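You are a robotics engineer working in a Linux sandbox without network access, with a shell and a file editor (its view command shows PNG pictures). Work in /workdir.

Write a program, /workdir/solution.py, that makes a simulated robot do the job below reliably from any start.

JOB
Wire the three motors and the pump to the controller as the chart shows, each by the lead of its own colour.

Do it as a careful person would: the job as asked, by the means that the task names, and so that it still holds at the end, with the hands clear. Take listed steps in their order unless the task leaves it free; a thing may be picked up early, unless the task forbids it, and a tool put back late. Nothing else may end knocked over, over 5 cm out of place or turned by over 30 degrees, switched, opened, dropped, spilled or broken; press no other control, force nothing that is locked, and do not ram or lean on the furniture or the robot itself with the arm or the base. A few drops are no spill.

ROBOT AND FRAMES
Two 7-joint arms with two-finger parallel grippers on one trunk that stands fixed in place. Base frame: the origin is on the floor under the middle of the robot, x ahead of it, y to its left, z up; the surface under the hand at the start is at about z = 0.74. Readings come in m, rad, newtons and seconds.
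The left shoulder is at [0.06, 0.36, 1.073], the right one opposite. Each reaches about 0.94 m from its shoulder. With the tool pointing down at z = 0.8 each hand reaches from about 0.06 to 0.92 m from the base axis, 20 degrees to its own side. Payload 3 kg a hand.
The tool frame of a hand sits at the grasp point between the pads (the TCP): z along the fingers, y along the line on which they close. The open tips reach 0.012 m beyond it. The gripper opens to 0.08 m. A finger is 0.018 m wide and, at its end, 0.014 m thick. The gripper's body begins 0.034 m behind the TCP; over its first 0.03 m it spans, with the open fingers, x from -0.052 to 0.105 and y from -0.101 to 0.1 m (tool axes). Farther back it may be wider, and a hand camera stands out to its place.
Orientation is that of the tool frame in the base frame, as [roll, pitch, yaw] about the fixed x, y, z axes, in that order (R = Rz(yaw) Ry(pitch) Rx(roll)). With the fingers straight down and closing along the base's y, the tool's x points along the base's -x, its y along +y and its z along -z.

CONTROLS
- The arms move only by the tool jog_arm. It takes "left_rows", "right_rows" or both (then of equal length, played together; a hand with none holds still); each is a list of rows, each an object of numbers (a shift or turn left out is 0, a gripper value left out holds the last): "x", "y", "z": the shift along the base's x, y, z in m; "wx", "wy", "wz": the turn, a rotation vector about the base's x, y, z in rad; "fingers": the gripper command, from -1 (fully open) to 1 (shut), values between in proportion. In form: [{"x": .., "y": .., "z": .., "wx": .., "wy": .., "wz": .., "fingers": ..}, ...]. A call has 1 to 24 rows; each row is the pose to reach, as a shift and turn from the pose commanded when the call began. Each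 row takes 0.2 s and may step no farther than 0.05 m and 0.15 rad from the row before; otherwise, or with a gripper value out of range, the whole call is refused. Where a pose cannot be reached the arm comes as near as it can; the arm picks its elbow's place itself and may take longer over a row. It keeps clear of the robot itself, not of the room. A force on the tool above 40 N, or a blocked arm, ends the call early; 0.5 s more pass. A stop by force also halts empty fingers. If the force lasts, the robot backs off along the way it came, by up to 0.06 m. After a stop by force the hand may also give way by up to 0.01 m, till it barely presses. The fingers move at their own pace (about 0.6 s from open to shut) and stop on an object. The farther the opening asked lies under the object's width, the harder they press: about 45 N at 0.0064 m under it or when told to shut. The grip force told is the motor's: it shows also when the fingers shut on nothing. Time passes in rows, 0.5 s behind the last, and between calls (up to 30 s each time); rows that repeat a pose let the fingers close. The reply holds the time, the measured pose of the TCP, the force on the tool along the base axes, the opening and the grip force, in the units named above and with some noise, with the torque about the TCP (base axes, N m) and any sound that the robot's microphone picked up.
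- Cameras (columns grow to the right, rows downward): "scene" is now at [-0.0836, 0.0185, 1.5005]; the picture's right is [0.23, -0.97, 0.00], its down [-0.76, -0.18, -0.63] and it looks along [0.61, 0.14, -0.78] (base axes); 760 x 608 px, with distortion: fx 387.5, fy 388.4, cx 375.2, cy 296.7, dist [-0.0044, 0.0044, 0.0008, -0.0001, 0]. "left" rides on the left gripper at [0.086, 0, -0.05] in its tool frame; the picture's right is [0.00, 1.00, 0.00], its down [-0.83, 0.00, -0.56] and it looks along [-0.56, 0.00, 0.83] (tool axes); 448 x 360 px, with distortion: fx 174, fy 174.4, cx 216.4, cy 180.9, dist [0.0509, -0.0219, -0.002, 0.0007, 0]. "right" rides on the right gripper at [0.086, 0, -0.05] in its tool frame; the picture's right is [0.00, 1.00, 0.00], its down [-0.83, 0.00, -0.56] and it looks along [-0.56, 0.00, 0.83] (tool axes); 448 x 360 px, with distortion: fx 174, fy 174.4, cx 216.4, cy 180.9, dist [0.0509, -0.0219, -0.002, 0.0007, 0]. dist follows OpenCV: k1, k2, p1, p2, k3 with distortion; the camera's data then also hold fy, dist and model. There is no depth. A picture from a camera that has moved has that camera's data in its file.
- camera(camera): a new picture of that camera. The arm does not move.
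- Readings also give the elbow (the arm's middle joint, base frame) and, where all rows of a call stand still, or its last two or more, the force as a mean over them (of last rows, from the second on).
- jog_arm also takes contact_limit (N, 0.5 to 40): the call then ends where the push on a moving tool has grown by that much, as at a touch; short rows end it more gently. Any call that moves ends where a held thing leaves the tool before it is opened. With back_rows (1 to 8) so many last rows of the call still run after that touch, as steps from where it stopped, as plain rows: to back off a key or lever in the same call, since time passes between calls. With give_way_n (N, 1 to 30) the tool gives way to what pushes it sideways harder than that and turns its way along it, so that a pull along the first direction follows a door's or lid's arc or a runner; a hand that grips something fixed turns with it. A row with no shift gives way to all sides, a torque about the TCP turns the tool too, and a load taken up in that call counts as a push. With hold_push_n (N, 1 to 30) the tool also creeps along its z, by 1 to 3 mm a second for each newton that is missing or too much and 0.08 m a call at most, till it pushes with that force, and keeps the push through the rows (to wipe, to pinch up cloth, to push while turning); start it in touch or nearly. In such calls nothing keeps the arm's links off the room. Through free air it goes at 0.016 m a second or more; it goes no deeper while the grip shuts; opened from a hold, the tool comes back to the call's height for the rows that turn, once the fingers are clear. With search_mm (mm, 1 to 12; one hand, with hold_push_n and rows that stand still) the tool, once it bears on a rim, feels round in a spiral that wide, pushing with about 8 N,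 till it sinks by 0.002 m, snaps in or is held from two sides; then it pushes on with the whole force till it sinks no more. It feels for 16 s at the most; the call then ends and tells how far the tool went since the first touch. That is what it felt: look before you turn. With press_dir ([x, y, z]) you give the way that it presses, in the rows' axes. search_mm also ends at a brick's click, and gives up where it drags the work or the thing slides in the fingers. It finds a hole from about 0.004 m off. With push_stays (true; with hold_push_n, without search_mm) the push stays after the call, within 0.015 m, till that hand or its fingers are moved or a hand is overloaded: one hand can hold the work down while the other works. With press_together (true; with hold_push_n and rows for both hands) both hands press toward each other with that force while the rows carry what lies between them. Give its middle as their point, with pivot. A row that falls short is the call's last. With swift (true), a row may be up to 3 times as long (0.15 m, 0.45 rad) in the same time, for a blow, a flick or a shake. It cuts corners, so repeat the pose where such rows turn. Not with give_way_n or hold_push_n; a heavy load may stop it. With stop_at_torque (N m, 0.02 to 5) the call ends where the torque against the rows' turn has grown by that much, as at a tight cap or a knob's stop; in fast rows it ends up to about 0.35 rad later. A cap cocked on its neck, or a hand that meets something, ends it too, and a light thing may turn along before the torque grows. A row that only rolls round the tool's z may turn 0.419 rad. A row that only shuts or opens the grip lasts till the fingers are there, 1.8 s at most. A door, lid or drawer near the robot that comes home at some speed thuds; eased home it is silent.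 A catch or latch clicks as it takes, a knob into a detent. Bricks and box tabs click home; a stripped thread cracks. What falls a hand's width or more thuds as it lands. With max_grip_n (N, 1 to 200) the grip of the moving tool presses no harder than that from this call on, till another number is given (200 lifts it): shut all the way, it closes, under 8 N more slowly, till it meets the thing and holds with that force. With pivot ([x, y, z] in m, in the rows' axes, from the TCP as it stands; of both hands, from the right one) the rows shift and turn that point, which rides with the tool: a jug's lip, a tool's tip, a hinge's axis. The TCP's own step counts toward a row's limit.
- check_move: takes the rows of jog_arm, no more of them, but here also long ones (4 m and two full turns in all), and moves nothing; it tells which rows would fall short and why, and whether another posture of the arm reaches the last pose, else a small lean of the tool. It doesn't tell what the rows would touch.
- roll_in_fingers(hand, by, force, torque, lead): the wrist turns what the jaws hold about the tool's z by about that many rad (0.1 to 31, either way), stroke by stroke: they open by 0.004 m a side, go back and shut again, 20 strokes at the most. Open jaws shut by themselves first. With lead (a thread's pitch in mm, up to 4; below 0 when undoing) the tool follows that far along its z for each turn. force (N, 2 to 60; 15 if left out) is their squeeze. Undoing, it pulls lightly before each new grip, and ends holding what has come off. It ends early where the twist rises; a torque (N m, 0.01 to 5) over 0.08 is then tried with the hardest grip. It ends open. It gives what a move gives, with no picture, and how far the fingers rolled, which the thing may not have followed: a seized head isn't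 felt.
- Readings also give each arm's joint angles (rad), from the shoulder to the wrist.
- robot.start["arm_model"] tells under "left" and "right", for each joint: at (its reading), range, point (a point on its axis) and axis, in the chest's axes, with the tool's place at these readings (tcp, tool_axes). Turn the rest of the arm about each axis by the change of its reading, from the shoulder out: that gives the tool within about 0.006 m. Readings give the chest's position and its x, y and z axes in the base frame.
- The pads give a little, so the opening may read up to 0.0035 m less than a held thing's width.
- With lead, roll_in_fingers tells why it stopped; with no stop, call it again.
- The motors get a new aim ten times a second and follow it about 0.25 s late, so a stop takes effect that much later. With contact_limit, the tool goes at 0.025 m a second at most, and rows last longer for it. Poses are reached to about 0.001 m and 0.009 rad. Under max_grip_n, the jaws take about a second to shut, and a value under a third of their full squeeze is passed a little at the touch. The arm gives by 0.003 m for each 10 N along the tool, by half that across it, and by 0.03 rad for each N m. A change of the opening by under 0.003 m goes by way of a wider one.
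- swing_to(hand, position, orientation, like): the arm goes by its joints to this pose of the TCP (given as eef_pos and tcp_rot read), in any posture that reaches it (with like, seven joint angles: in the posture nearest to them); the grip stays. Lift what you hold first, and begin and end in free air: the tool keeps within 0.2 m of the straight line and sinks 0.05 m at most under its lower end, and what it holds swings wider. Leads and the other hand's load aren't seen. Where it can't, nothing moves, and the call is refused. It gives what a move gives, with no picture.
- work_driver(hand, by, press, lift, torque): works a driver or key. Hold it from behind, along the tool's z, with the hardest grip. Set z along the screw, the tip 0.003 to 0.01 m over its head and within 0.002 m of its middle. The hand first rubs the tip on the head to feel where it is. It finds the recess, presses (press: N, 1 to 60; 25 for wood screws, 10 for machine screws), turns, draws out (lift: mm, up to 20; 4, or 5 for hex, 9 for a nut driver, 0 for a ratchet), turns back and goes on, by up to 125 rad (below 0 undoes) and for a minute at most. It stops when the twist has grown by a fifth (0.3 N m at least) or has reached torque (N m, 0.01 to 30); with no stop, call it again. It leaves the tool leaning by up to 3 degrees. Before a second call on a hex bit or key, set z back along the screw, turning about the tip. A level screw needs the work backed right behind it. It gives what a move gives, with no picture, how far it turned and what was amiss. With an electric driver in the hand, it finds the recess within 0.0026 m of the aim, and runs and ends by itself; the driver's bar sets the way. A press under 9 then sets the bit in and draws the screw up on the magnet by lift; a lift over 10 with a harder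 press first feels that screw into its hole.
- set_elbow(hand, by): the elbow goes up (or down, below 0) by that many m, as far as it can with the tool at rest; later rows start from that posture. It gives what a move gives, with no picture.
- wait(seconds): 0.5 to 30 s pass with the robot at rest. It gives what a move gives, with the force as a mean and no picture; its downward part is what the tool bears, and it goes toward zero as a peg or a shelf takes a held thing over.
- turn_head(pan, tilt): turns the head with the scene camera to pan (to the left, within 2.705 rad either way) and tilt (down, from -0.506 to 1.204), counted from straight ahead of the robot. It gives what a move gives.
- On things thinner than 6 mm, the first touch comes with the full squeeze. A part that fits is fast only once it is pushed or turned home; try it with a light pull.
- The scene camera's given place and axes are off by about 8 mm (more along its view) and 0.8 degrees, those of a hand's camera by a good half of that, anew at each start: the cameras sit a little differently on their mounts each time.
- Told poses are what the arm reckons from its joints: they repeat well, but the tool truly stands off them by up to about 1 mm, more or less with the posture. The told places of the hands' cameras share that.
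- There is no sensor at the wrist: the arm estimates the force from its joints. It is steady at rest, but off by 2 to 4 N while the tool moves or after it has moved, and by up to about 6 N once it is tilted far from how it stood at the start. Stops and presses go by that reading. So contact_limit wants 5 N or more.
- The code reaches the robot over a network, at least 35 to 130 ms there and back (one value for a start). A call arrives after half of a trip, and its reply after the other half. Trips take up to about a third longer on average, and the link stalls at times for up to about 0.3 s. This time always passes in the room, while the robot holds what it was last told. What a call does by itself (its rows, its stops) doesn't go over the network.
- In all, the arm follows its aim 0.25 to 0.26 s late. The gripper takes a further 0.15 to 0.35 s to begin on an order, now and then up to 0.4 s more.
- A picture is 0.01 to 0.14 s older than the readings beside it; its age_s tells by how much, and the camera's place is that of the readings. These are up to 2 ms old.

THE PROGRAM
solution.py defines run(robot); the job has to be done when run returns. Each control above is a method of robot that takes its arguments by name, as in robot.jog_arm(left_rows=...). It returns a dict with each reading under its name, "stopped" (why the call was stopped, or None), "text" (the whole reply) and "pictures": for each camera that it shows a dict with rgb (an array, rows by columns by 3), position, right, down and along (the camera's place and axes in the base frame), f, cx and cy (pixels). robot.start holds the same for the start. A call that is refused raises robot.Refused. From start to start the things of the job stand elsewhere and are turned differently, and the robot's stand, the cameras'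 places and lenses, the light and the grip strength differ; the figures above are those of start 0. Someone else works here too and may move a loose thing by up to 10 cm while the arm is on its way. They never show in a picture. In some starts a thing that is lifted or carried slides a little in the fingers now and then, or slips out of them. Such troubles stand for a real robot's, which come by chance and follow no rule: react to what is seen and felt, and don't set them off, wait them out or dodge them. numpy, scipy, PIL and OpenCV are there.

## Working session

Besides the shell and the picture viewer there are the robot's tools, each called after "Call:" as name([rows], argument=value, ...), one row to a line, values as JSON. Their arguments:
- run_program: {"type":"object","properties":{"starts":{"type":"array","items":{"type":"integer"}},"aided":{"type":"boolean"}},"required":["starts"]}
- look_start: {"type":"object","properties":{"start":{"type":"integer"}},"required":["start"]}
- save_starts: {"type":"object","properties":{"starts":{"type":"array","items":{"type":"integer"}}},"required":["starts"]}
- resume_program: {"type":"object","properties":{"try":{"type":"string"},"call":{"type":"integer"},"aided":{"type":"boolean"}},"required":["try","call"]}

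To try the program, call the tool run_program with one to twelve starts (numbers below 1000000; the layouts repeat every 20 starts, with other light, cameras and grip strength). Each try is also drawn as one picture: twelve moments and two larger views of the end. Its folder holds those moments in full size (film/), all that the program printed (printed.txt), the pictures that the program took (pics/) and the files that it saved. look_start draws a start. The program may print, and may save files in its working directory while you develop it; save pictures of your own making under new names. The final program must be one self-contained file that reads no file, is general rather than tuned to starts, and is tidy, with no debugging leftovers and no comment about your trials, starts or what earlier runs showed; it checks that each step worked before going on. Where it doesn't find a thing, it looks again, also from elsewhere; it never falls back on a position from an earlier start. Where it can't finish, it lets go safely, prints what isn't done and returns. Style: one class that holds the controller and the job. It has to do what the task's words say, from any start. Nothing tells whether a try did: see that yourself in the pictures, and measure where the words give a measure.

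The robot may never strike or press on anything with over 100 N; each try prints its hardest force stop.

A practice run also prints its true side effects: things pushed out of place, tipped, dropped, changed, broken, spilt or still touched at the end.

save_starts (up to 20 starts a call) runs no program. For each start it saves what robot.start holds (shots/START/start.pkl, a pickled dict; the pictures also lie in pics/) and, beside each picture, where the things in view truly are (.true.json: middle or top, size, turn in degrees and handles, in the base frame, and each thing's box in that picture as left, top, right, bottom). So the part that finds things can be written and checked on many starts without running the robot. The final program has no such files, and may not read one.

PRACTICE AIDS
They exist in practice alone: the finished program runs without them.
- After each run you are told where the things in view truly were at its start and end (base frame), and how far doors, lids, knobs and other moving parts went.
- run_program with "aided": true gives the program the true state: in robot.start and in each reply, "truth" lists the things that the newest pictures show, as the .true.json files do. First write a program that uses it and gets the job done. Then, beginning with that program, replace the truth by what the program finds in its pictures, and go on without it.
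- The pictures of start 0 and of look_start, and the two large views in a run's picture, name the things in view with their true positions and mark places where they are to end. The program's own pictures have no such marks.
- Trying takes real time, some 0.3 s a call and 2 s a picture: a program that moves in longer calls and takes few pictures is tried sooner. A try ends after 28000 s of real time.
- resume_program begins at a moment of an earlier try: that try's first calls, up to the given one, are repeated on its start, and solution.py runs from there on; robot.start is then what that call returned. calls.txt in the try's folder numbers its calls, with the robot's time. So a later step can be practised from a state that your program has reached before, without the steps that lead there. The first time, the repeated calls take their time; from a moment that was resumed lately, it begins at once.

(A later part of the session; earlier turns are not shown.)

View /workdir/v/z.png

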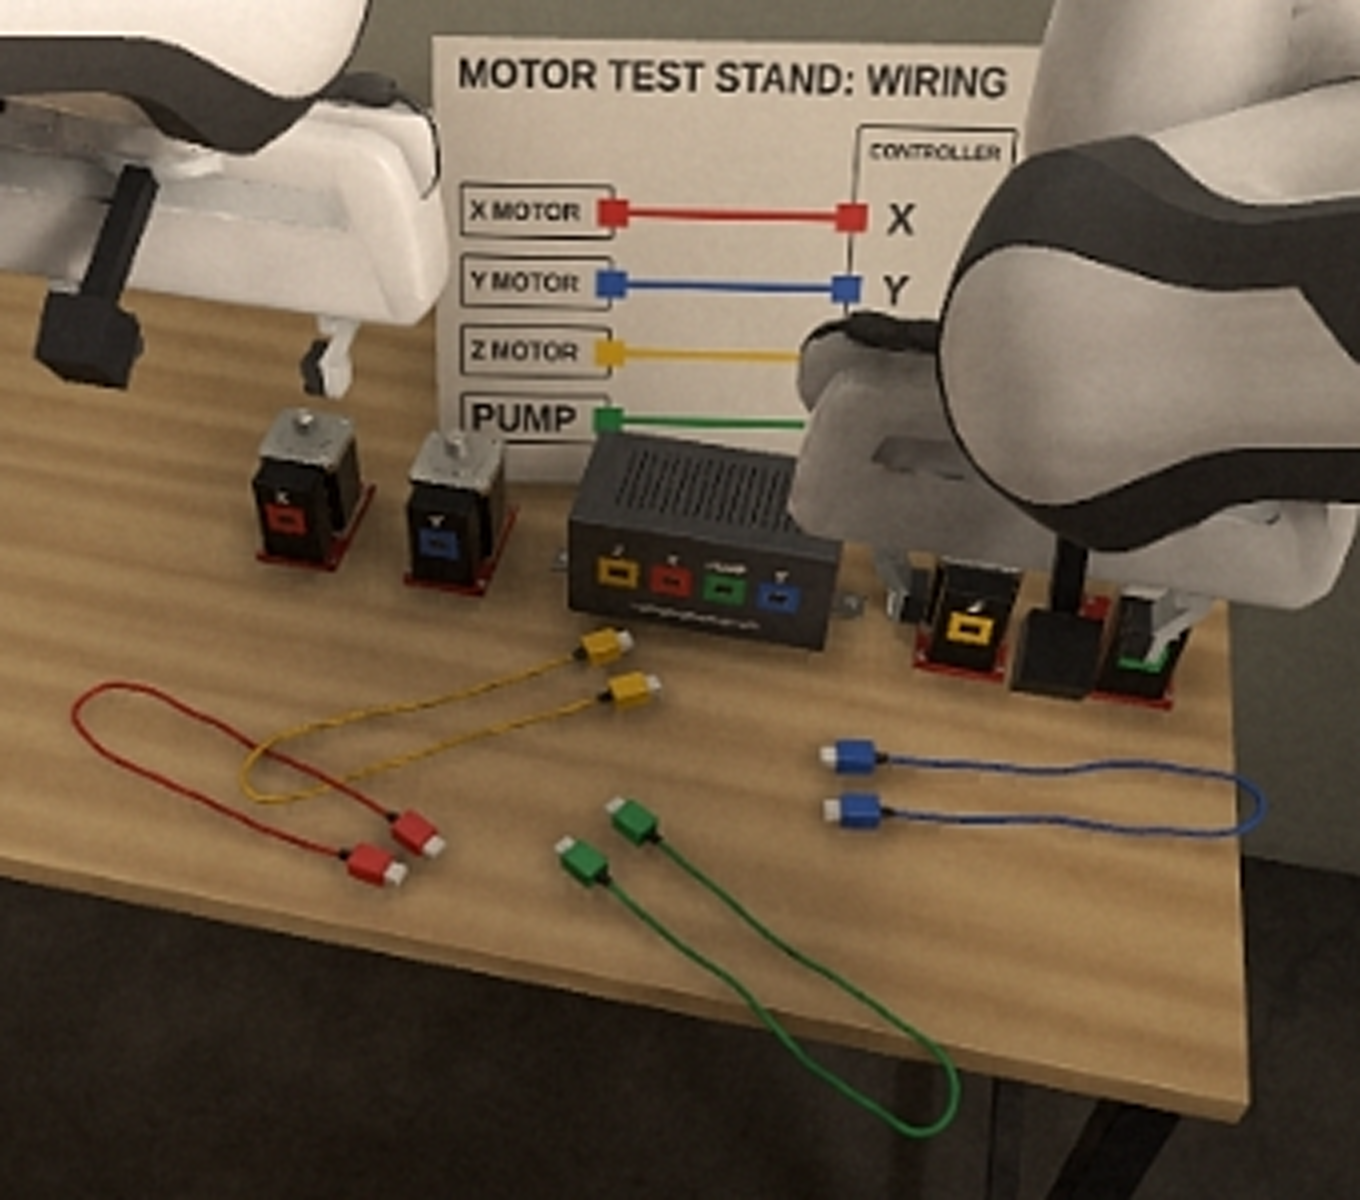

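View /workdir/v/m0.png

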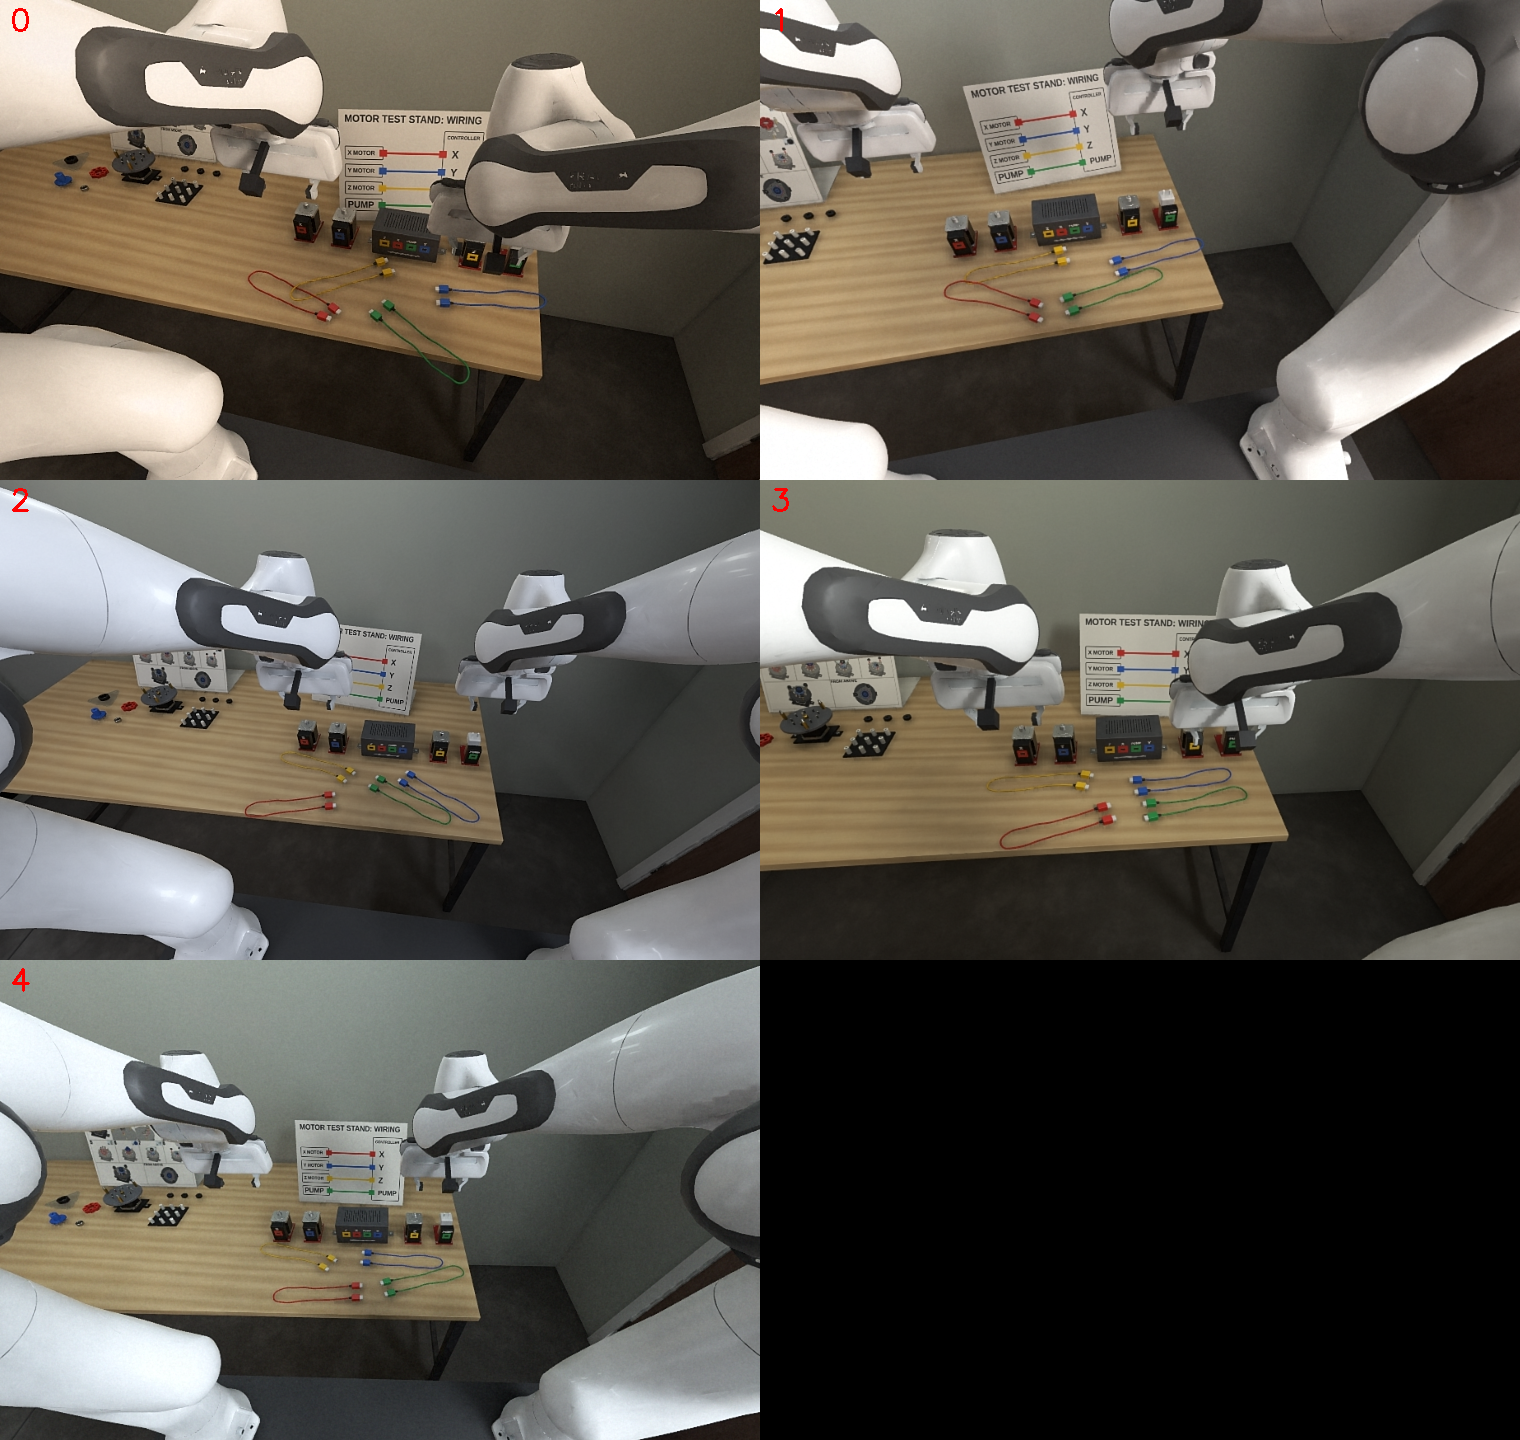

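View /workdir/v/m1.png

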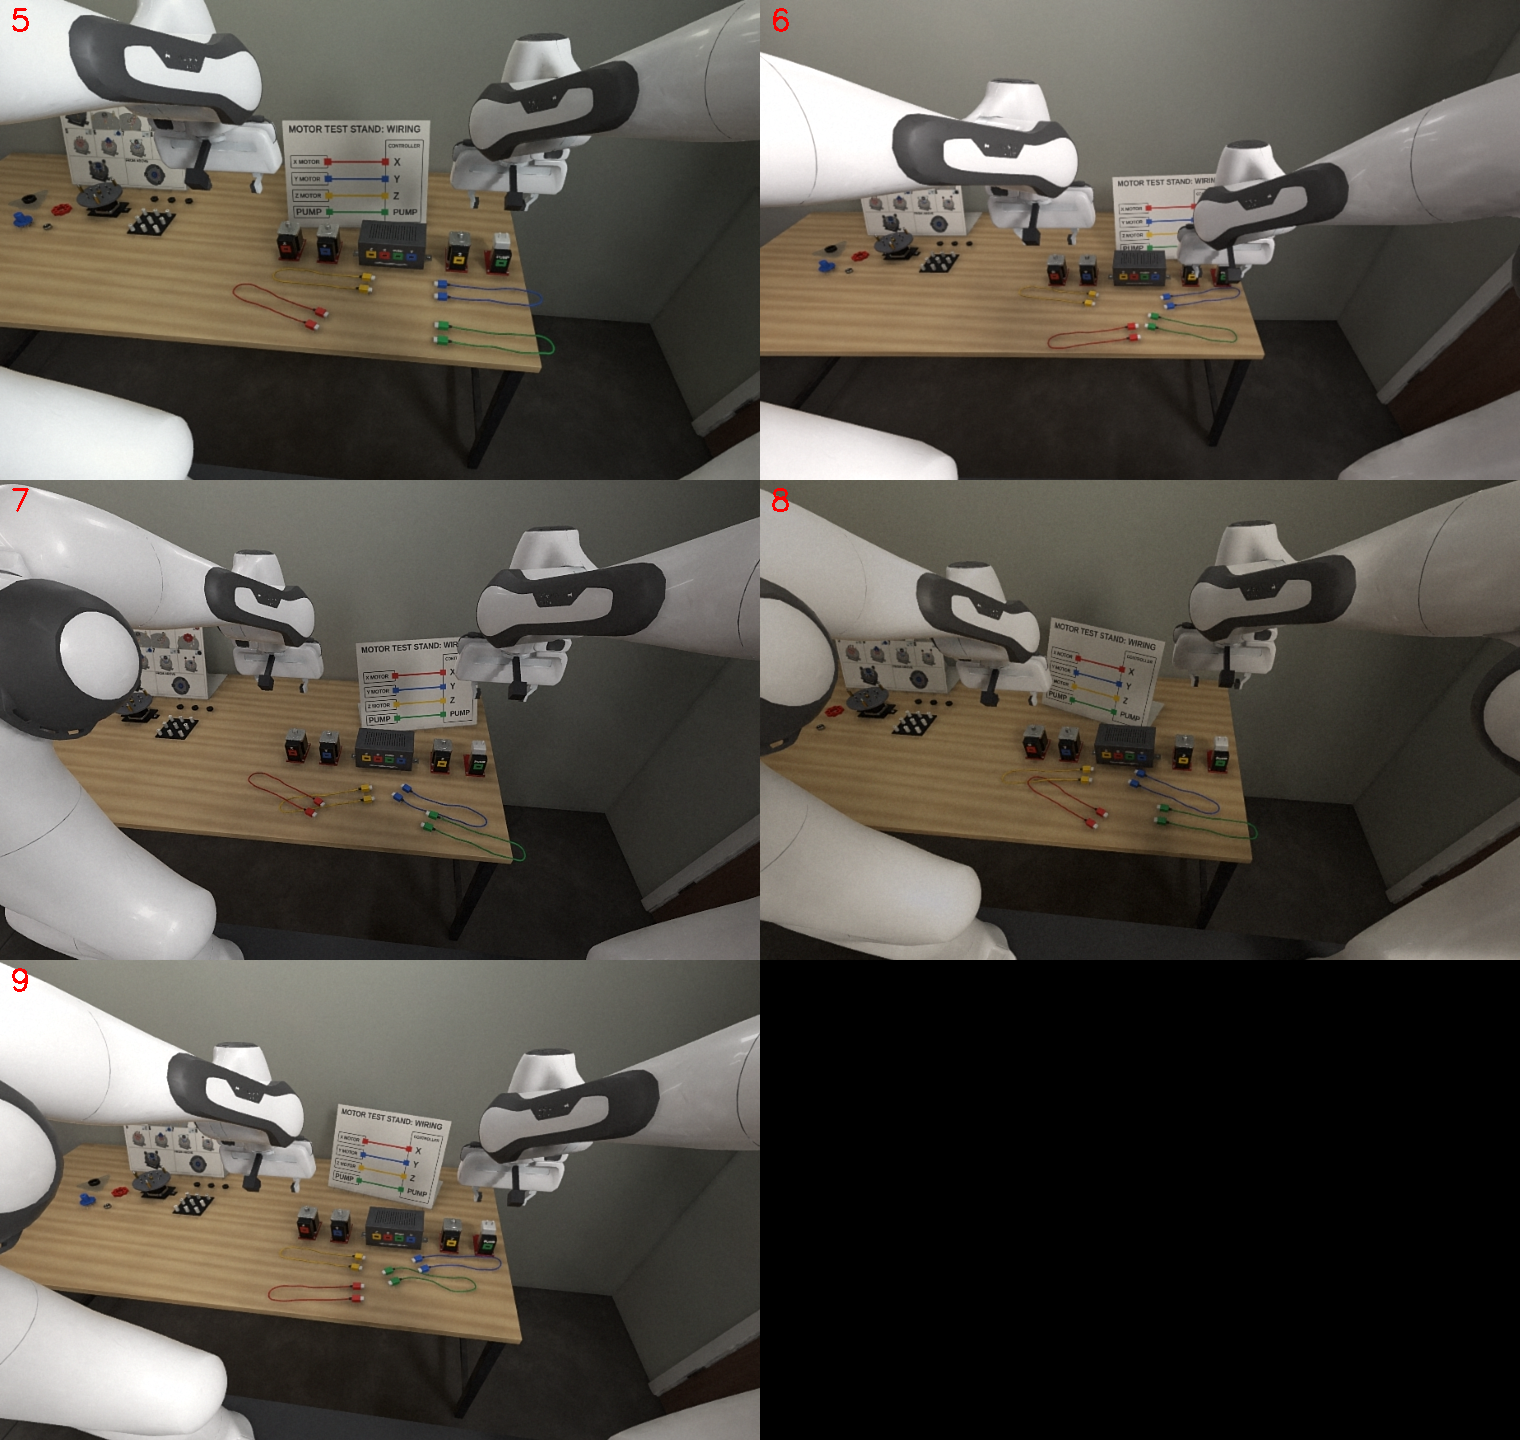

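View /workdir/v/m2.png

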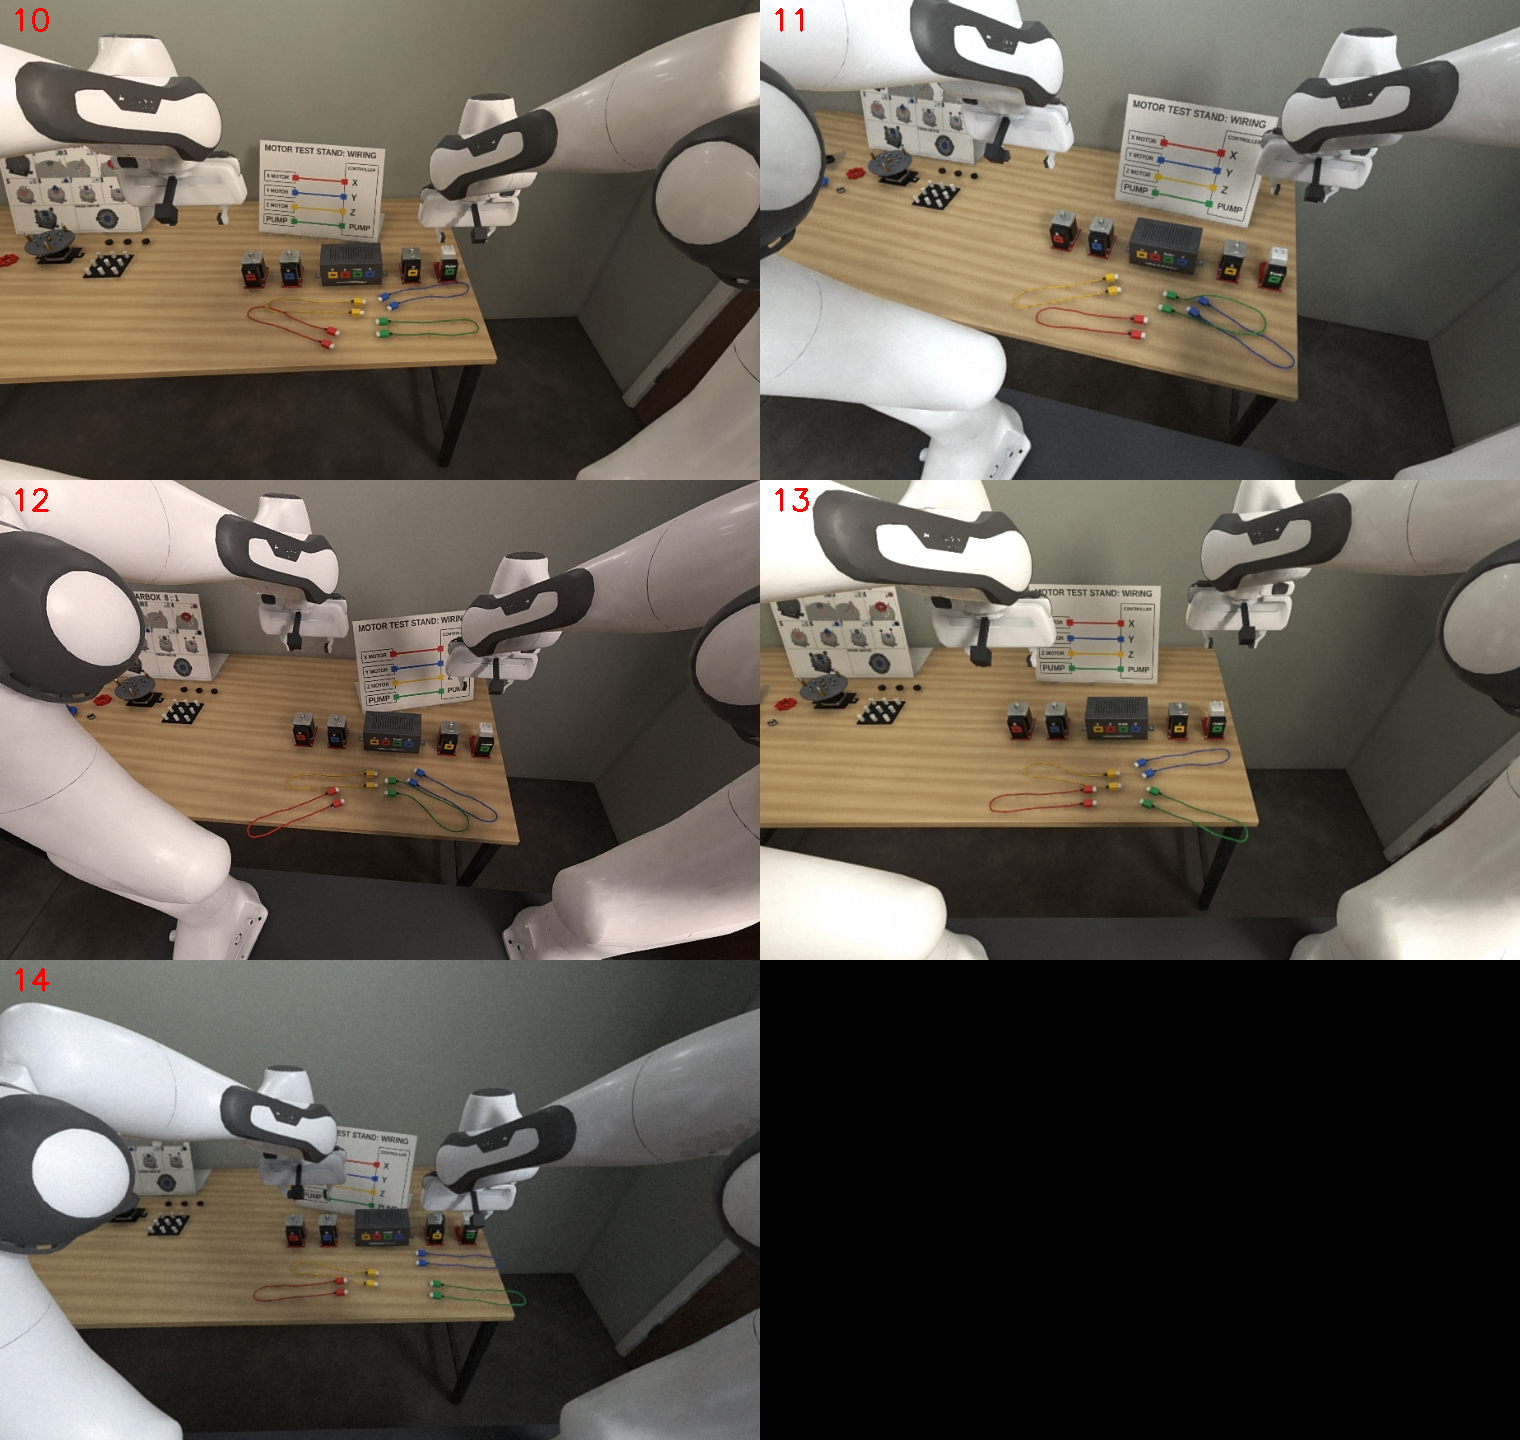

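View /workdir/v/m3.png

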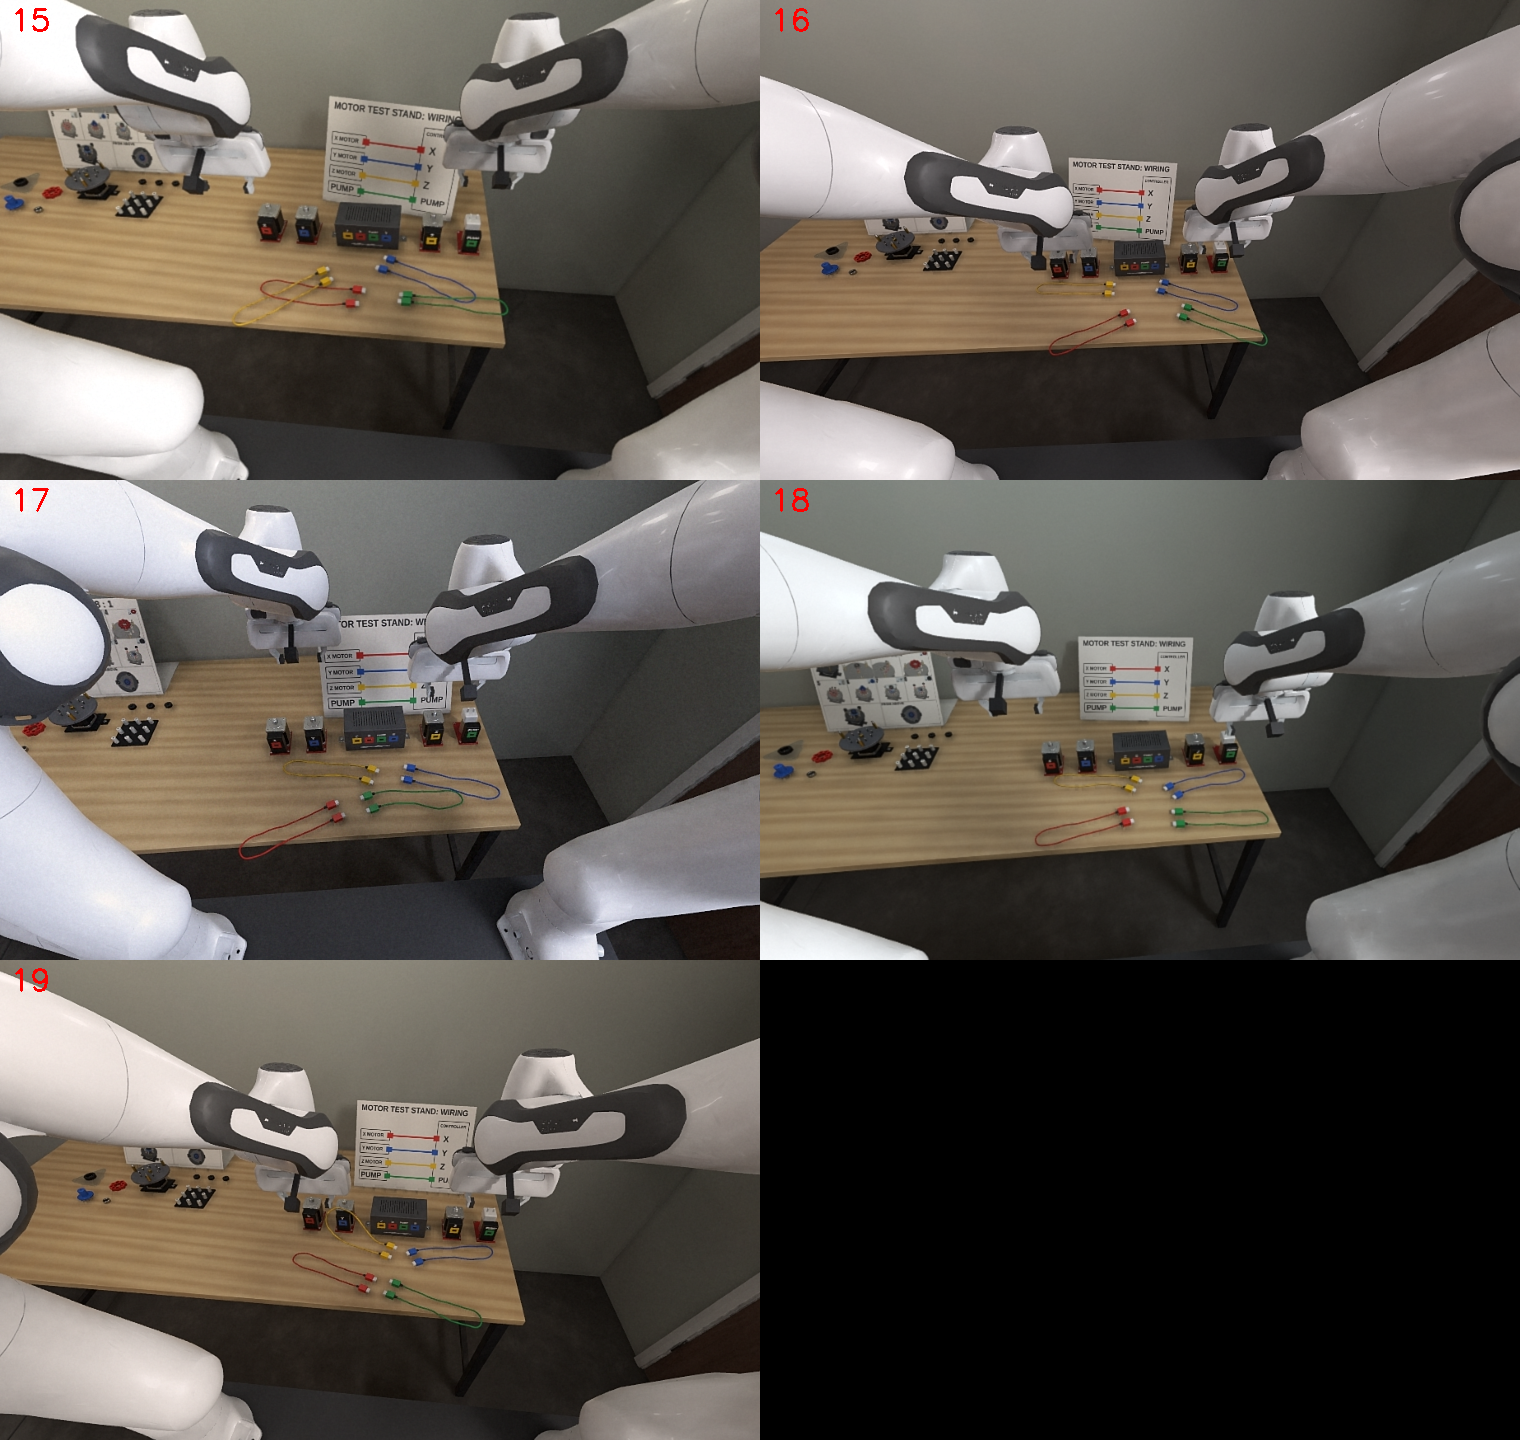

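```bash
cd /workdir; python3 -c "
import json,pickle
for s in range(20):
    d=pickle.load(open(f'shots/{s}/start.pkl','rb'))
    t={}
    for c in ('scene','left','right'):
        for th in json.load(open(f'shots/{s}/pics/000_{c}.true.json'))['things']:
            t[(th['name'],tuple(th['centre']))]=th
    print(s,d['left_eef_pos'],d['right_eef_pos'],d['head pan, tilt'],[ (p['f'],p['rgb'].shape[1]) for p in d['pictures'].values()])
    print('   ',' '.join(f\"{k[0][0]}({k[1][0]:.2f},{k[1][1]:.2f},{k[1][2]:.3f},{v['yaw']:.0f},{v['tilt']})\" for k,v in t.items() if 'plug' in k[0]), set(k[0] for k in t if 'plug' not in k[0] and 'lead' not in k[0]))
"
```

```text
0 [0.4297, 0.2875, 1.1113] [0.4068, -0.0603, 1.0578] [0.227, 0.892] [(387.5, 760), (174.0, 448), (174.0, 448)]
    r(0.44,0.26,0.747,170,90) r(0.46,0.24,0.748,154,87) b(0.54,-0.02,0.747,11,90) b(0.59,-0.01,0.747,11,90) y(0.61,0.14,0.747,-148,90) y(0.65,0.17,0.747,-145,90) g(0.47,0.14,0.747,-32,90) g(0.50,0.11,0.747,-32,90) set()
1 [0.6096, 0.3194, 1.0703] [0.5965, -0.2042, 1.1119] [-0.18, 0.948] [(369.8, 760), (174.0, 448), (174.0, 448)]
    r(0.44,0.12,0.747,144,90) r(0.48,0.12,0.747,147,90) b(0.54,-0.12,0.747,11,90) b(0.58,-0.11,0.747,11,90) y(0.61,0.04,0.747,-176,90) y(0.65,0.04,0.747,-171,90) g(0.44,0.02,0.747,14,90) g(0.48,0.03,0.747,14,90) set()
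2 [0.4907, 0.2285, 1.0895] [0.5741, -0.2041, 1.0583] [0.129, 0.836] [(303.9, 760), (174.0, 448), (174.0, 448)]
    r(0.45,0.21,0.747,-165,90) r(0.49,0.23,0.747,-165,90) b(0.57,-0.01,0.747,-31,90) b(0.61,-0.03,0.747,-31,90) y(0.56,0.20,0.747,149,90) y(0.60,0.18,0.747,149,90) g(0.53,0.09,0.747,-26,90) g(0.57,0.07,0.747,-26,90) set()
3 [0.5138, 0.1791, 1.09] [0.4819, -0.1946, 1.0561] [-0.061, 0.782] [(405.8, 760), (174.0, 448), (174.0, 448)]
    r(0.56,0.03,0.747,-164,90) r(0.61,0.04,0.747,-164,90) b(0.65,-0.07,0.747,6,90) b(0.70,-0.06,0.747,0,90) y(0.68,0.09,0.747,164,90) y(0.73,0.08,0.747,164,90) g(0.57,-0.08,0.747,12,90) g(0.61,-0.08,0.747,2,90) set()
4 [0.543, 0.3662, 1.0558] [0.5334, -0.1487, 1.0586] [0.024, 0.871] [(293.1, 760), (174.0, 448), (174.0, 448)]
    r(0.40,0.07,0.747,-176,90) r(0.44,0.07,0.747,-176,90) b(0.54,0.04,0.747,-3,90) b(0.58,0.04,0.747,-3,90) y(0.51,0.18,0.747,148,90) y(0.55,0.16,0.747,148,90) g(0.42,-0.04,0.747,19,90) g(0.46,-0.03,0.747,19,90) set()
5 [0.5264, 0.3403, 1.1131] [0.6118, -0.1568, 1.0467] [0.101, 0.836] [(399.4, 760), (174.0, 448), (174.0, 448)]
    r(0.51,0.23,0.747,160,90) r(0.55,0.22,0.747,160,90) b(0.63,-0.08,0.747,0,90) b(0.67,-0.08,0.747,0,90) y(0.64,0.12,0.747,176,90) y(0.68,0.12,0.747,176,90) g(0.49,-0.08,0.747,-2,90) g(0.54,-0.08,0.747,-2,90) set()
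6 [0.5081, 0.1996, 1.1212] [0.5136, -0.1749, 1.0273] [0.026, 0.763] [(328.7, 760), (174.0, 448), (174.0, 448)]
    r(0.55,0.03,0.747,-171,90) r(0.59,0.03,0.747,-171,90) b(0.68,-0.09,0.747,13,90) b(0.72,-0.08,0.747,13,90) y(0.69,0.18,0.747,170,90) y(0.73,0.17,0.747,170,90) g(0.59,-0.03,0.747,-13,90) g(0.63,-0.04,0.747,-13,90) set()
7 [0.6236, 0.3046, 1.0623] [0.5525, -0.1871, 1.1207] [0.108, 0.813] [(338.6, 760), (174.0, 448), (174.0, 448)]
    r(0.48,0.25,0.747,155,90) r(0.52,0.24,0.748,150,88) b(0.56,0.01,0.747,-34,90) b(0.60,-0.02,0.747,-34,90) y(0.55,0.10,0.747,-164,90) y(0.59,0.11,0.747,-164,90) g(0.47,-0.08,0.747,-19,90) g(0.51,-0.10,0.747,-19,90) set()
8 [0.5518, 0.3609, 1.0334] [0.5713, -0.1094, 1.098] [0.108, 0.862] [(334.5, 760), (174.0, 448), (174.0, 448)]
    r(0.41,0.17,0.747,151,90) r(0.45,0.15,0.747,151,90) b(0.56,0.07,0.747,-20,90) b(0.60,0.06,0.747,-21,90) y(0.56,0.22,0.747,-177,90) y(0.60,0.22,0.747,-173,90) g(0.43,-0.02,0.747,-7,90) g(0.48,-0.02,0.747,-7,90) set()
9 [0.5344, 0.3316, 1.0575] [0.5525, -0.1797, 1.0568] [0.124, 0.819] [(326.2, 760), (174.0, 448), (174.0, 448)]
    r(0.46,0.14,0.747,-173,90) r(0.51,0.15,0.747,-173,90) b(0.60,-0.04,0.747,30,90) b(0.64,-0.02,0.747,30,90) y(0.58,0.17,0.747,175,90) y(0.62,0.16,0.747,175,90) g(0.54,0.04,0.747,32,90) g(0.57,0.06,0.747,31,90) set()
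10 [0.5608, 0.2891, 1.1184] [0.6151, -0.2402, 1.0259] [-0.059, 0.761] [(379.9, 760), (174.0, 448), (174.0, 448)]
    r(0.56,0.08,0.747,151,90) r(0.60,0.07,0.747,155,90) b(0.68,-0.11,0.747,32,90) b(0.72,-0.08,0.747,32,90) y(0.66,0.00,0.747,173,90) y(0.70,-0.01,0.747,173,90) g(0.58,-0.07,0.747,-1,90) g(0.62,-0.07,0.747,-1,90) set()
11 [0.5011, 0.385, 1.0848] [0.6083, -0.158, 1.0271] [0.243, 0.927] [(373.6, 760), (174.0, 448), (174.0, 448)]
    r(0.36,0.12,0.747,-174,90) r(0.40,0.13,0.747,-174,90) b(0.46,0.00,0.747,-24,90) b(0.50,-0.02,0.747,-24,90) y(0.47,0.21,0.747,-154,90) y(0.51,0.23,0.747,-154,90) g(0.45,0.07,0.747,-4,90) g(0.49,0.07,0.747,-4,90) {'wiring chart'}
12 [0.6075, 0.2283, 1.0838] [0.5754, -0.2102, 1.0177] [0.093, 0.93] [(313.0, 760), (174.0, 448), (174.0, 448)]
    r(0.37,0.15,0.747,-150,90) r(0.41,0.17,0.747,-150,90) b(0.46,-0.06,0.747,-28,90) b(0.50,-0.08,0.747,-28,90) y(0.44,0.06,0.747,-174,90) y(0.48,0.07,0.747,-174,90) g(0.42,-0.00,0.747,3,90) g(0.46,0.00,0.747,3,90) {'wiring chart'}
13 [0.5169, 0.2499, 1.1153] [0.6308, -0.1994, 1.0851] [0.01, 0.866] [(356.9, 760), (174.0, 448), (174.0, 448)]
    r(0.45,0.13,0.747,-175,90) r(0.49,0.13,0.747,-175,90) b(0.55,-0.03,0.747,28,90) b(0.58,-0.01,0.747,28,90) y(0.50,0.07,0.747,-172,90) y(0.55,0.07,0.747,-172,90) g(0.44,-0.02,0.747,-25,90) g(0.48,-0.04,0.747,-25,90) set()
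14 [0.6203, 0.1568, 1.0313] [0.5337, -0.2169, 1.0179] [-0.024, 0.784] [(329.3, 760), (174.0, 448), (174.0, 448)]
    r(0.53,0.09,0.747,-175,90) r(0.58,0.09,0.747,-175,90) b(0.65,-0.17,0.747,-4,90) b(0.69,-0.17,0.747,-4,90) y(0.56,0.00,0.747,173,90) y(0.61,-0.00,0.747,173,90) g(0.51,-0.19,0.747,-9,90) g(0.56,-0.20,0.747,-9,90) {'wiring chart'}
15 [0.5214, 0.3723, 1.0462] [0.6059, -0.1584, 1.0312] [0.099, 0.902] [(360.7, 760), (174.0, 448), (174.0, 448)]
    r(0.47,0.13,0.747,-173,90) r(0.52,0.12,0.747,178,90) b(0.60,0.06,0.747,-15,90) b(0.64,0.04,0.747,-18,90) y(0.54,0.20,0.749,-139,88) y(0.57,0.22,0.747,-144,88) g(0.49,-0.01,0.747,1,90) g(0.51,-0.01,0.747,2,90) {'wiring chart'}
16 [0.4905, 0.1752, 1.0359] [0.5316, -0.2392, 1.0144] [-0.028, 0.826] [(302.9, 760), (174.0, 448), (174.0, 448)]
    r(0.51,0.00,0.747,-155,90) r(0.55,0.02,0.747,-155,90) b(0.64,-0.11,0.747,-23,90) b(0.68,-0.13,0.747,-23,90) y(0.64,0.07,0.747,175,90) y(0.69,0.07,0.747,175,90) g(0.53,-0.17,0.747,-28,90) g(0.57,-0.19,0.747,-28,90) set()
17 [0.6164, 0.1347, 1.0436] [0.4859, -0.2029, 1.0331] [-0.07, 0.937] [(327.9, 760), (174.0, 448), (174.0, 448)]
    r(0.35,0.08,0.747,-157,90) r(0.39,0.09,0.747,-157,90) b(0.46,-0.12,0.747,-19,90) b(0.50,-0.14,0.747,-19,90) y(0.46,-0.01,0.747,154,90) y(0.50,-0.02,0.747,154,90) g(0.37,-0.02,0.747,19,90) g(0.41,-0.01,0.747,19,90) {'wiring chart'}
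18 [0.5558, 0.2027, 1.1087] [0.5213, -0.3141, 1.0472] [-0.084, 0.791] [(339.9, 760), (174.0, 448), (174.0, 448)]
    r(0.51,-0.02,0.747,-167,90) r(0.56,-0.01,0.747,-167,90) b(0.60,-0.19,0.747,29,90) b(0.64,-0.17,0.747,29,90) y(0.64,-0.04,0.747,149,90) y(0.68,-0.06,0.747,149,90) g(0.49,-0.17,0.747,-4,90) g(0.54,-0.18,0.747,-4,90) set()
19 [0.4898, 0.2217, 1.0263] [0.4797, -0.187, 1.0623] [0.077, 0.866] [(320.2, 760), (174.0, 448), (174.0, 448)]
    r(0.45,0.10,0.747,160,90) r(0.50,0.08,0.747,160,90) b(0.57,-0.06,0.747,27,90) b(0.61,-0.04,0.747,27,90) y(0.59,0.04,0.747,160,90) y(0.63,0.03,0.747,160,90) g(0.44,0.02,0.747,-19,90) g(0.48,0.00,0.747,-19,90) set()
```

```bash
cd /workdir; cat > lib.py <<'E'
import numpy as np, cv2, pickle
from scipy.spatial.transform import Rotation as Rot
def K(p): return np.array([[p['f'],0,p['cx']],[0,p.get('fy',p['f']),p['cy']],[0,0,1.]])
def CR(p):
    M=np.array([p['right'],p['down'],p['along']],float).T
    u,_,vt=np.linalg.svd(M); return u@vt
def rays(p,uv):
    uv=np.asarray(uv,float).reshape(-1,1,2)
    n=cv2.undistortPointsIter(uv,K(p),np.array(p['dist'],float),None,None,(3,50,1e-9)).reshape(-1,2)
    d=np.c_[n,np.ones(len(n))]@CR(p).T
    return d/np.linalg.norm(d,axis=1,keepdims=True)
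def onz(p,uv,z):
    d=rays(p,uv); o=np.array(p['position']); return o+d*((z-o[2])/d[:,2])[:,None]
def proj(p,X):
    X=(np.asarray(X,float).reshape(-1,3)-np.array(p['position']))@CR(p)
    return cv2.projectPoints(X,np.zeros(3),np.zeros(3),K(p),np.array(p['dist'],float))[0].reshape(-1,2)
def tri(obs):
    A=np.zeros((3,3));b=np.zeros(3)
    for p,uv in obs:
        d=rays(p,uv)[0];M=np.eye(3)-np.outer(d,d);A+=M;b+=M@np.array(p['position'])
    return np.linalg.solve(A,b)
E
python3 -c "
from lib import *
np.set_printoptions(precision=4,suppress=True)
d=pickle.load(open('shots/0/start.pkl','rb'));p=d['pictures']['scene']
f=lambda u,v:(230+u/4-.4,100+v/4-.4)
print(onz(p,[f(568,610),f(825,650),f(258,560),f(335,570),f(405,585),f(485,595),f(915,668),f(1005,680),f(1095,698),f(1172,708),f(0,855),f(1247,1105),f(1226,600)],0.74))
for z in (0.775,0.78,0.785): print(onz(p,[f(285,520),f(438,543),f(618,572),f(670,580),f(724,589),f(779,598),f(968,628)],z))
"

```

```text
[[ 0.6663  0.2021  0.74  ]
 [ 0.6683  0.0231  0.74  ]
 [ 0.6656  0.4298  0.74  ]
 [ 0.6682  0.3728  0.74  ]
 [ 0.6647  0.3198  0.74  ]
 [ 0.6677  0.2622  0.74  ]
 [ 0.6653 -0.038   0.74  ]
 [ 0.6679 -0.0977  0.74  ]
 [ 0.665  -0.1567  0.74  ]
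 [ 0.6674 -0.2063  0.74  ]
 [ 0.3833  0.4907  0.74  ]
 [ 0.3809 -0.2436  0.74  ]
 [ 0.7799 -0.2439  0.74  ]]
[[ 0.6738  0.4069  0.775 ]
 [ 0.6751  0.296   0.775 ]
 [ 0.6748  0.169   0.775 ]
 [ 0.6751  0.1332  0.775 ]
 [ 0.6748  0.0963  0.775 ]
 [ 0.6746  0.059   0.775 ]
 [ 0.6748 -0.066   0.775 ]]
[[ 0.6686  0.4042  0.78  ]
 [ 0.6699  0.2941  0.78  ]
 [ 0.6696  0.168   0.78  ]
 [ 0.6699  0.1324  0.78  ]
 [ 0.6695  0.0957  0.78  ]
 [ 0.6693  0.0588  0.78  ]
 [ 0.6696 -0.0654  0.78  ]]
[[ 0.6634  0.4015  0.785 ]
 [ 0.6647  0.2922  0.785 ]
 [ 0.6644  0.1669  0.785 ]
 [ 0.6647  0.1316  0.785 ]
 [ 0.6643  0.0952  0.785 ]
 [ 0.6641  0.0585  0.785 ]
 [ 0.6643 -0.0648  0.785 ]]
```

```bash
cd /workdir; cat > base_dev.py <<'E'
import numpy as np, cv2, pickle, time
from scipy.spatial.transform import Rotation as Rot
np.set_printoptions(precision=4,suppress=True,linewidth=200)
DOWN=np.diag([-1.,1,-1])
def tool(yaw=0,tilt=0):
    return Rot.from_euler('z',yaw).as_matrix()@Rot.from_euler('y',-tilt).as_matrix()@DOWN
class B:
    def __init__(s,robot):
        s.r=robot; s.last=robot.start; s.n=0
    def pose(s,h):
        return np.array(s.last[h+'_eef_pos']),Rot.from_euler('xyz',s.last[h+'_tcp_rot']).as_matrix()
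    def move(s,h,p,R,fingers=None,step=.04,**kw):
        for it in range(6):
            p0,R0=s.pose(h)
            d=np.array(p)-p0; w=Rot.from_matrix(R@R0.T).as_rotvec()
            n=max(1,int(np.ceil(max(np.linalg.norm(d)/step,np.linalg.norm(w)/.13))))
            rows=[]
            for i in range(1,min(n,24)+1):
                r=dict(zip(('x','y','z','wx','wy','wz'),map(float,np.r_[d,w]*i/n)))
                if fingers is not None: r['fingers']=fingers
                rows.append(r)
            s.last=s.r.jog_arm(**{h+'_rows':rows},**kw)
            if n<=24 or s.last['stopped']: break
        print('move',h,np.array(p),'->',s.pose(h)[0],s.last['stopped'],s.last[h+'_contact_force'],s.last[h+'_joint angles'],list(s.last.get('pictures',{})))
        return s.last
    def snap(s,c,name=None):
        r=s.r.camera(camera=c); p=r['pictures'][c]
        s.n+=1
        pickle.dump(dict(pic=p,truth=r.get('truth'),read={k:v for k,v in s.last.items() if k!='pictures'}),open(f'snap_{name or s.n}.pkl','wb'))
        return r
E
cat base_dev.py - > solution.py <<'E'
def run(robot):
    b=B(robot)
    print(robot.start.get('truth'))
    b.move('left',[.45,.45,1.05],tool())
    print(b.last['text']); print(b.last.keys())
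    b.move('right',[.55,.11,.92],tool())
    r=b.snap('right'); print(r['text'],r.keys())
    b.move('right',[.60,.11,.83],tool())
    b.snap('right')
    b.move('right',[.635,.096,.81],tool(0,.3))
    b.snap('right')
    b.move('right',[.64,.096,.79],tool(0,.3))
    b.snap('right'); b.snap('scene')
    b.move('right',[.60,.096,.83],tool(0,.3))
    b.move('right',[.60,-.065,.83],tool(0,.3))
    b.snap('right')
    b.move('right',[.64,-.065,.79],tool(0,.3))
    b.snap('right')
    b.move('right',[.55,-.02,.86],tool(0,0))
    b.move('right',[.543,-.019,.86],tool(np.radians(101),0))
    b.snap('right')
    b.move('right',[.543,-.019,.775],tool(np.radians(101),0))
    b.snap('right')
    b.move('right',[.543,-.019,.775],tool(np.radians(11),0))
    b.snap('right')
    b.move('right',[.543,-.019,.775],tool(np.radians(-79),0))
    b.snap('right')
    b.move('right',[.543,-.019,.775],tool(np.radians(-79),0),fingers=0.5)
    b.snap('right')
    b.move('left',[.45,.2,.85],tool(np.radians(-70),0.3))
    b.snap('left')
    b.snap('scene')
E
```

```text
(no output)
```

Call:
run_program(starts=[0], aided=true)

```text
start 0: the program ran to its end; ended at 30 s after 29 calls; force stops 0; side effects: none; picture: runs/002_start0/film.png
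truly, at the start (base frame, m): red lead middle [0.493, 0.387, 0.743]; red plug middle [0.436, 0.263, 0.747], turned 170.0 degrees; red plug middle [0.464, 0.244, 0.748], turned 154.0 degrees; blue lead middle [0.591, -0.154, 0.742]; blue plug middle [0.543, -0.019, 0.747], turned 11.0 degrees; blue plug middle [0.587, -0.011, 0.747], turned 11.0 degrees; yellow lead middle [0.548, 0.271, 0.743]; yellow plug middle [0.61, 0.141, 0.747], turned -148.0 degrees; yellow plug middle [0.645, 0.168, 0.747], turned -145.0 degrees; green lead middle [0.41, 0.005, 0.741]; green plug middle [0.465, 0.137, 0.747], turned -32.0 degrees; green plug middle [0.503, 0.114, 0.747], turned -32.0 degrees
truly, at the end (base frame, m): red lead middle [0.493, 0.387, 0.743]; red plug middle [0.436, 0.263, 0.747], turned 170.0 degrees; red plug middle [0.464, 0.244, 0.748], turned 154.0 degrees; blue lead middle [0.591, -0.154, 0.742]; blue plug middle [0.543, -0.019, 0.747], turned 11.0 degrees; blue plug middle [0.587, -0.011, 0.747], turned 11.0 degrees; yellow lead middle [0.548, 0.271, 0.743]; yellow plug middle [0.61, 0.141, 0.747], turned -148.0 degrees; yellow plug middle [0.645, 0.168, 0.747], turned -145.0 degrees; green lead middle [0.41, 0.005, 0.741]; green plug middle [0.465, 0.137, 0.747], turned -32.0 degrees; green plug middle [0.503, 0.114, 0.747], turned -32.0 degrees; wiring chart middle [0.927, 0.138, 0.873], turned -79.0 degrees
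[0.0, 1.0, 0.0002], [-0.0001, -0.0002, 1.0]]
head pan, tilt: [0.227, 0.892]
dict_keys(['stopped', 'text', 'time', 'left_eef_pos', 'left_tcp_rot', 'left_contact_force', 'left_moment', 'left_opening', 'left_finger_force', 'left_joint angles', 'left_elbow', 'right_eef_pos', 'right_tcp_rot', 'right_contact_force', 'right_moment', 'right_opening', 'right_finger_force', 'right_joint angles', 'right_elbow', "left joints allow a turn about the tool's z of", 'chest position', 'chest axes', 'head pan, tilt', 'truth', 'pictures'])
move right [0.55 0.11 0.92] -> [0.5501 0.1101 0.9203] None [-1.6, -0.1, -0.2] [0.607, 0.569, 0.185, 1.665, -0.127, 0.923, 0.843] []
taken dict_keys(['stopped', 'text', 'taken', 'truth', 'pictures'])
move right [0.6  0.11 0.83] -> [0.5999 0.11   0.8303] None [-1.2, -1.5, 1.5] [0.59, 0.817, 0.155, 1.489, -0.147, 0.841, 0.791] []
move right [0.635 0.096 0.81 ] -> [0.6349 0.0961 0.8099] None [-1.5, -0.8, -0.4] [0.714, 0.827, -0.033, 1.59, -0.342, 0.522, 0.977] []
move right [0.64  0.096 0.79 ] -> [0.6399 0.0963 0.7894] None [-1.3, -0.4, 1.2] [0.717, 0.88, -0.044, 1.559, -0.347, 0.494, 0.986] []
move right [0.6   0.096 0.83 ] -> [0.6    0.0954 0.83  ] None [0.3, -1.1, -1.2] [0.749, 0.716, -0.04, 1.737, -0.354, 0.487, 1.016] []
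move right [ 0.6   -0.065  0.83 ] -> [ 0.6001 -0.064   0.8302] None [-0.8, -1.6, 0.0] [0.578, 0.511, -0.091, 2.135, -0.4, 0.251, 0.871] []
move right [ 0.64  -0.065  0.79 ] -> [ 0.6399 -0.0657  0.7903] None [-1.1, -1.4, 0.2] [0.536, 0.672, -0.08, 1.972, -0.372, 0.257, 0.84] []
move right [ 0.55 -0.02  0.86] -> [ 0.5503 -0.0207  0.8591] None [-0.3, -1.4, -0.7] [0.436, 0.45, 0.171, 2.051, -0.134, 0.642, 0.7] []
move right [ 0.543 -0.019  0.86 ] -> [ 0.543 -0.018  0.861] None [2.2, -2.2, -0.7] [0.136, 0.489, 0.487, 2.053, -0.361, 0.682, -0.909] []
move right [ 0.543 -0.019  0.775] -> [ 0.5431 -0.019   0.7746] None [0.1, -0.5, 0.1] [0.213, 0.672, 0.384, 2.012, -0.473, 0.545, -0.831] []
move right [ 0.543 -0.019  0.775] -> [ 0.5427 -0.0191  0.775 ] None [-1.6, -0.9, -1.8] [0.513, 0.621, 0.094, 2.035, -0.105, 0.489, 0.494] []
move right [ 0.543 -0.019  0.775] -> [ 0.5432 -0.0194  0.7748] None [2.0, -1.1, -0.1] [0.843, 0.635, -0.216, 2.025, 0.257, 0.511, 1.82] []
move right [ 0.543 -0.019  0.775] -> [ 0.5432 -0.0189  0.7747] None [-1.5, -0.9, -0.7] [0.834, 0.635, -0.208, 2.026, 0.264, 0.508, 1.81] []
move left [0.45 0.2  0.85] -> [0.4501 0.1992 0.8496] None [0.6, -0.1, -1.2] [0.651, 0.093, -0.192, 2.683, 1.002, 0.269, -1.719] []
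```

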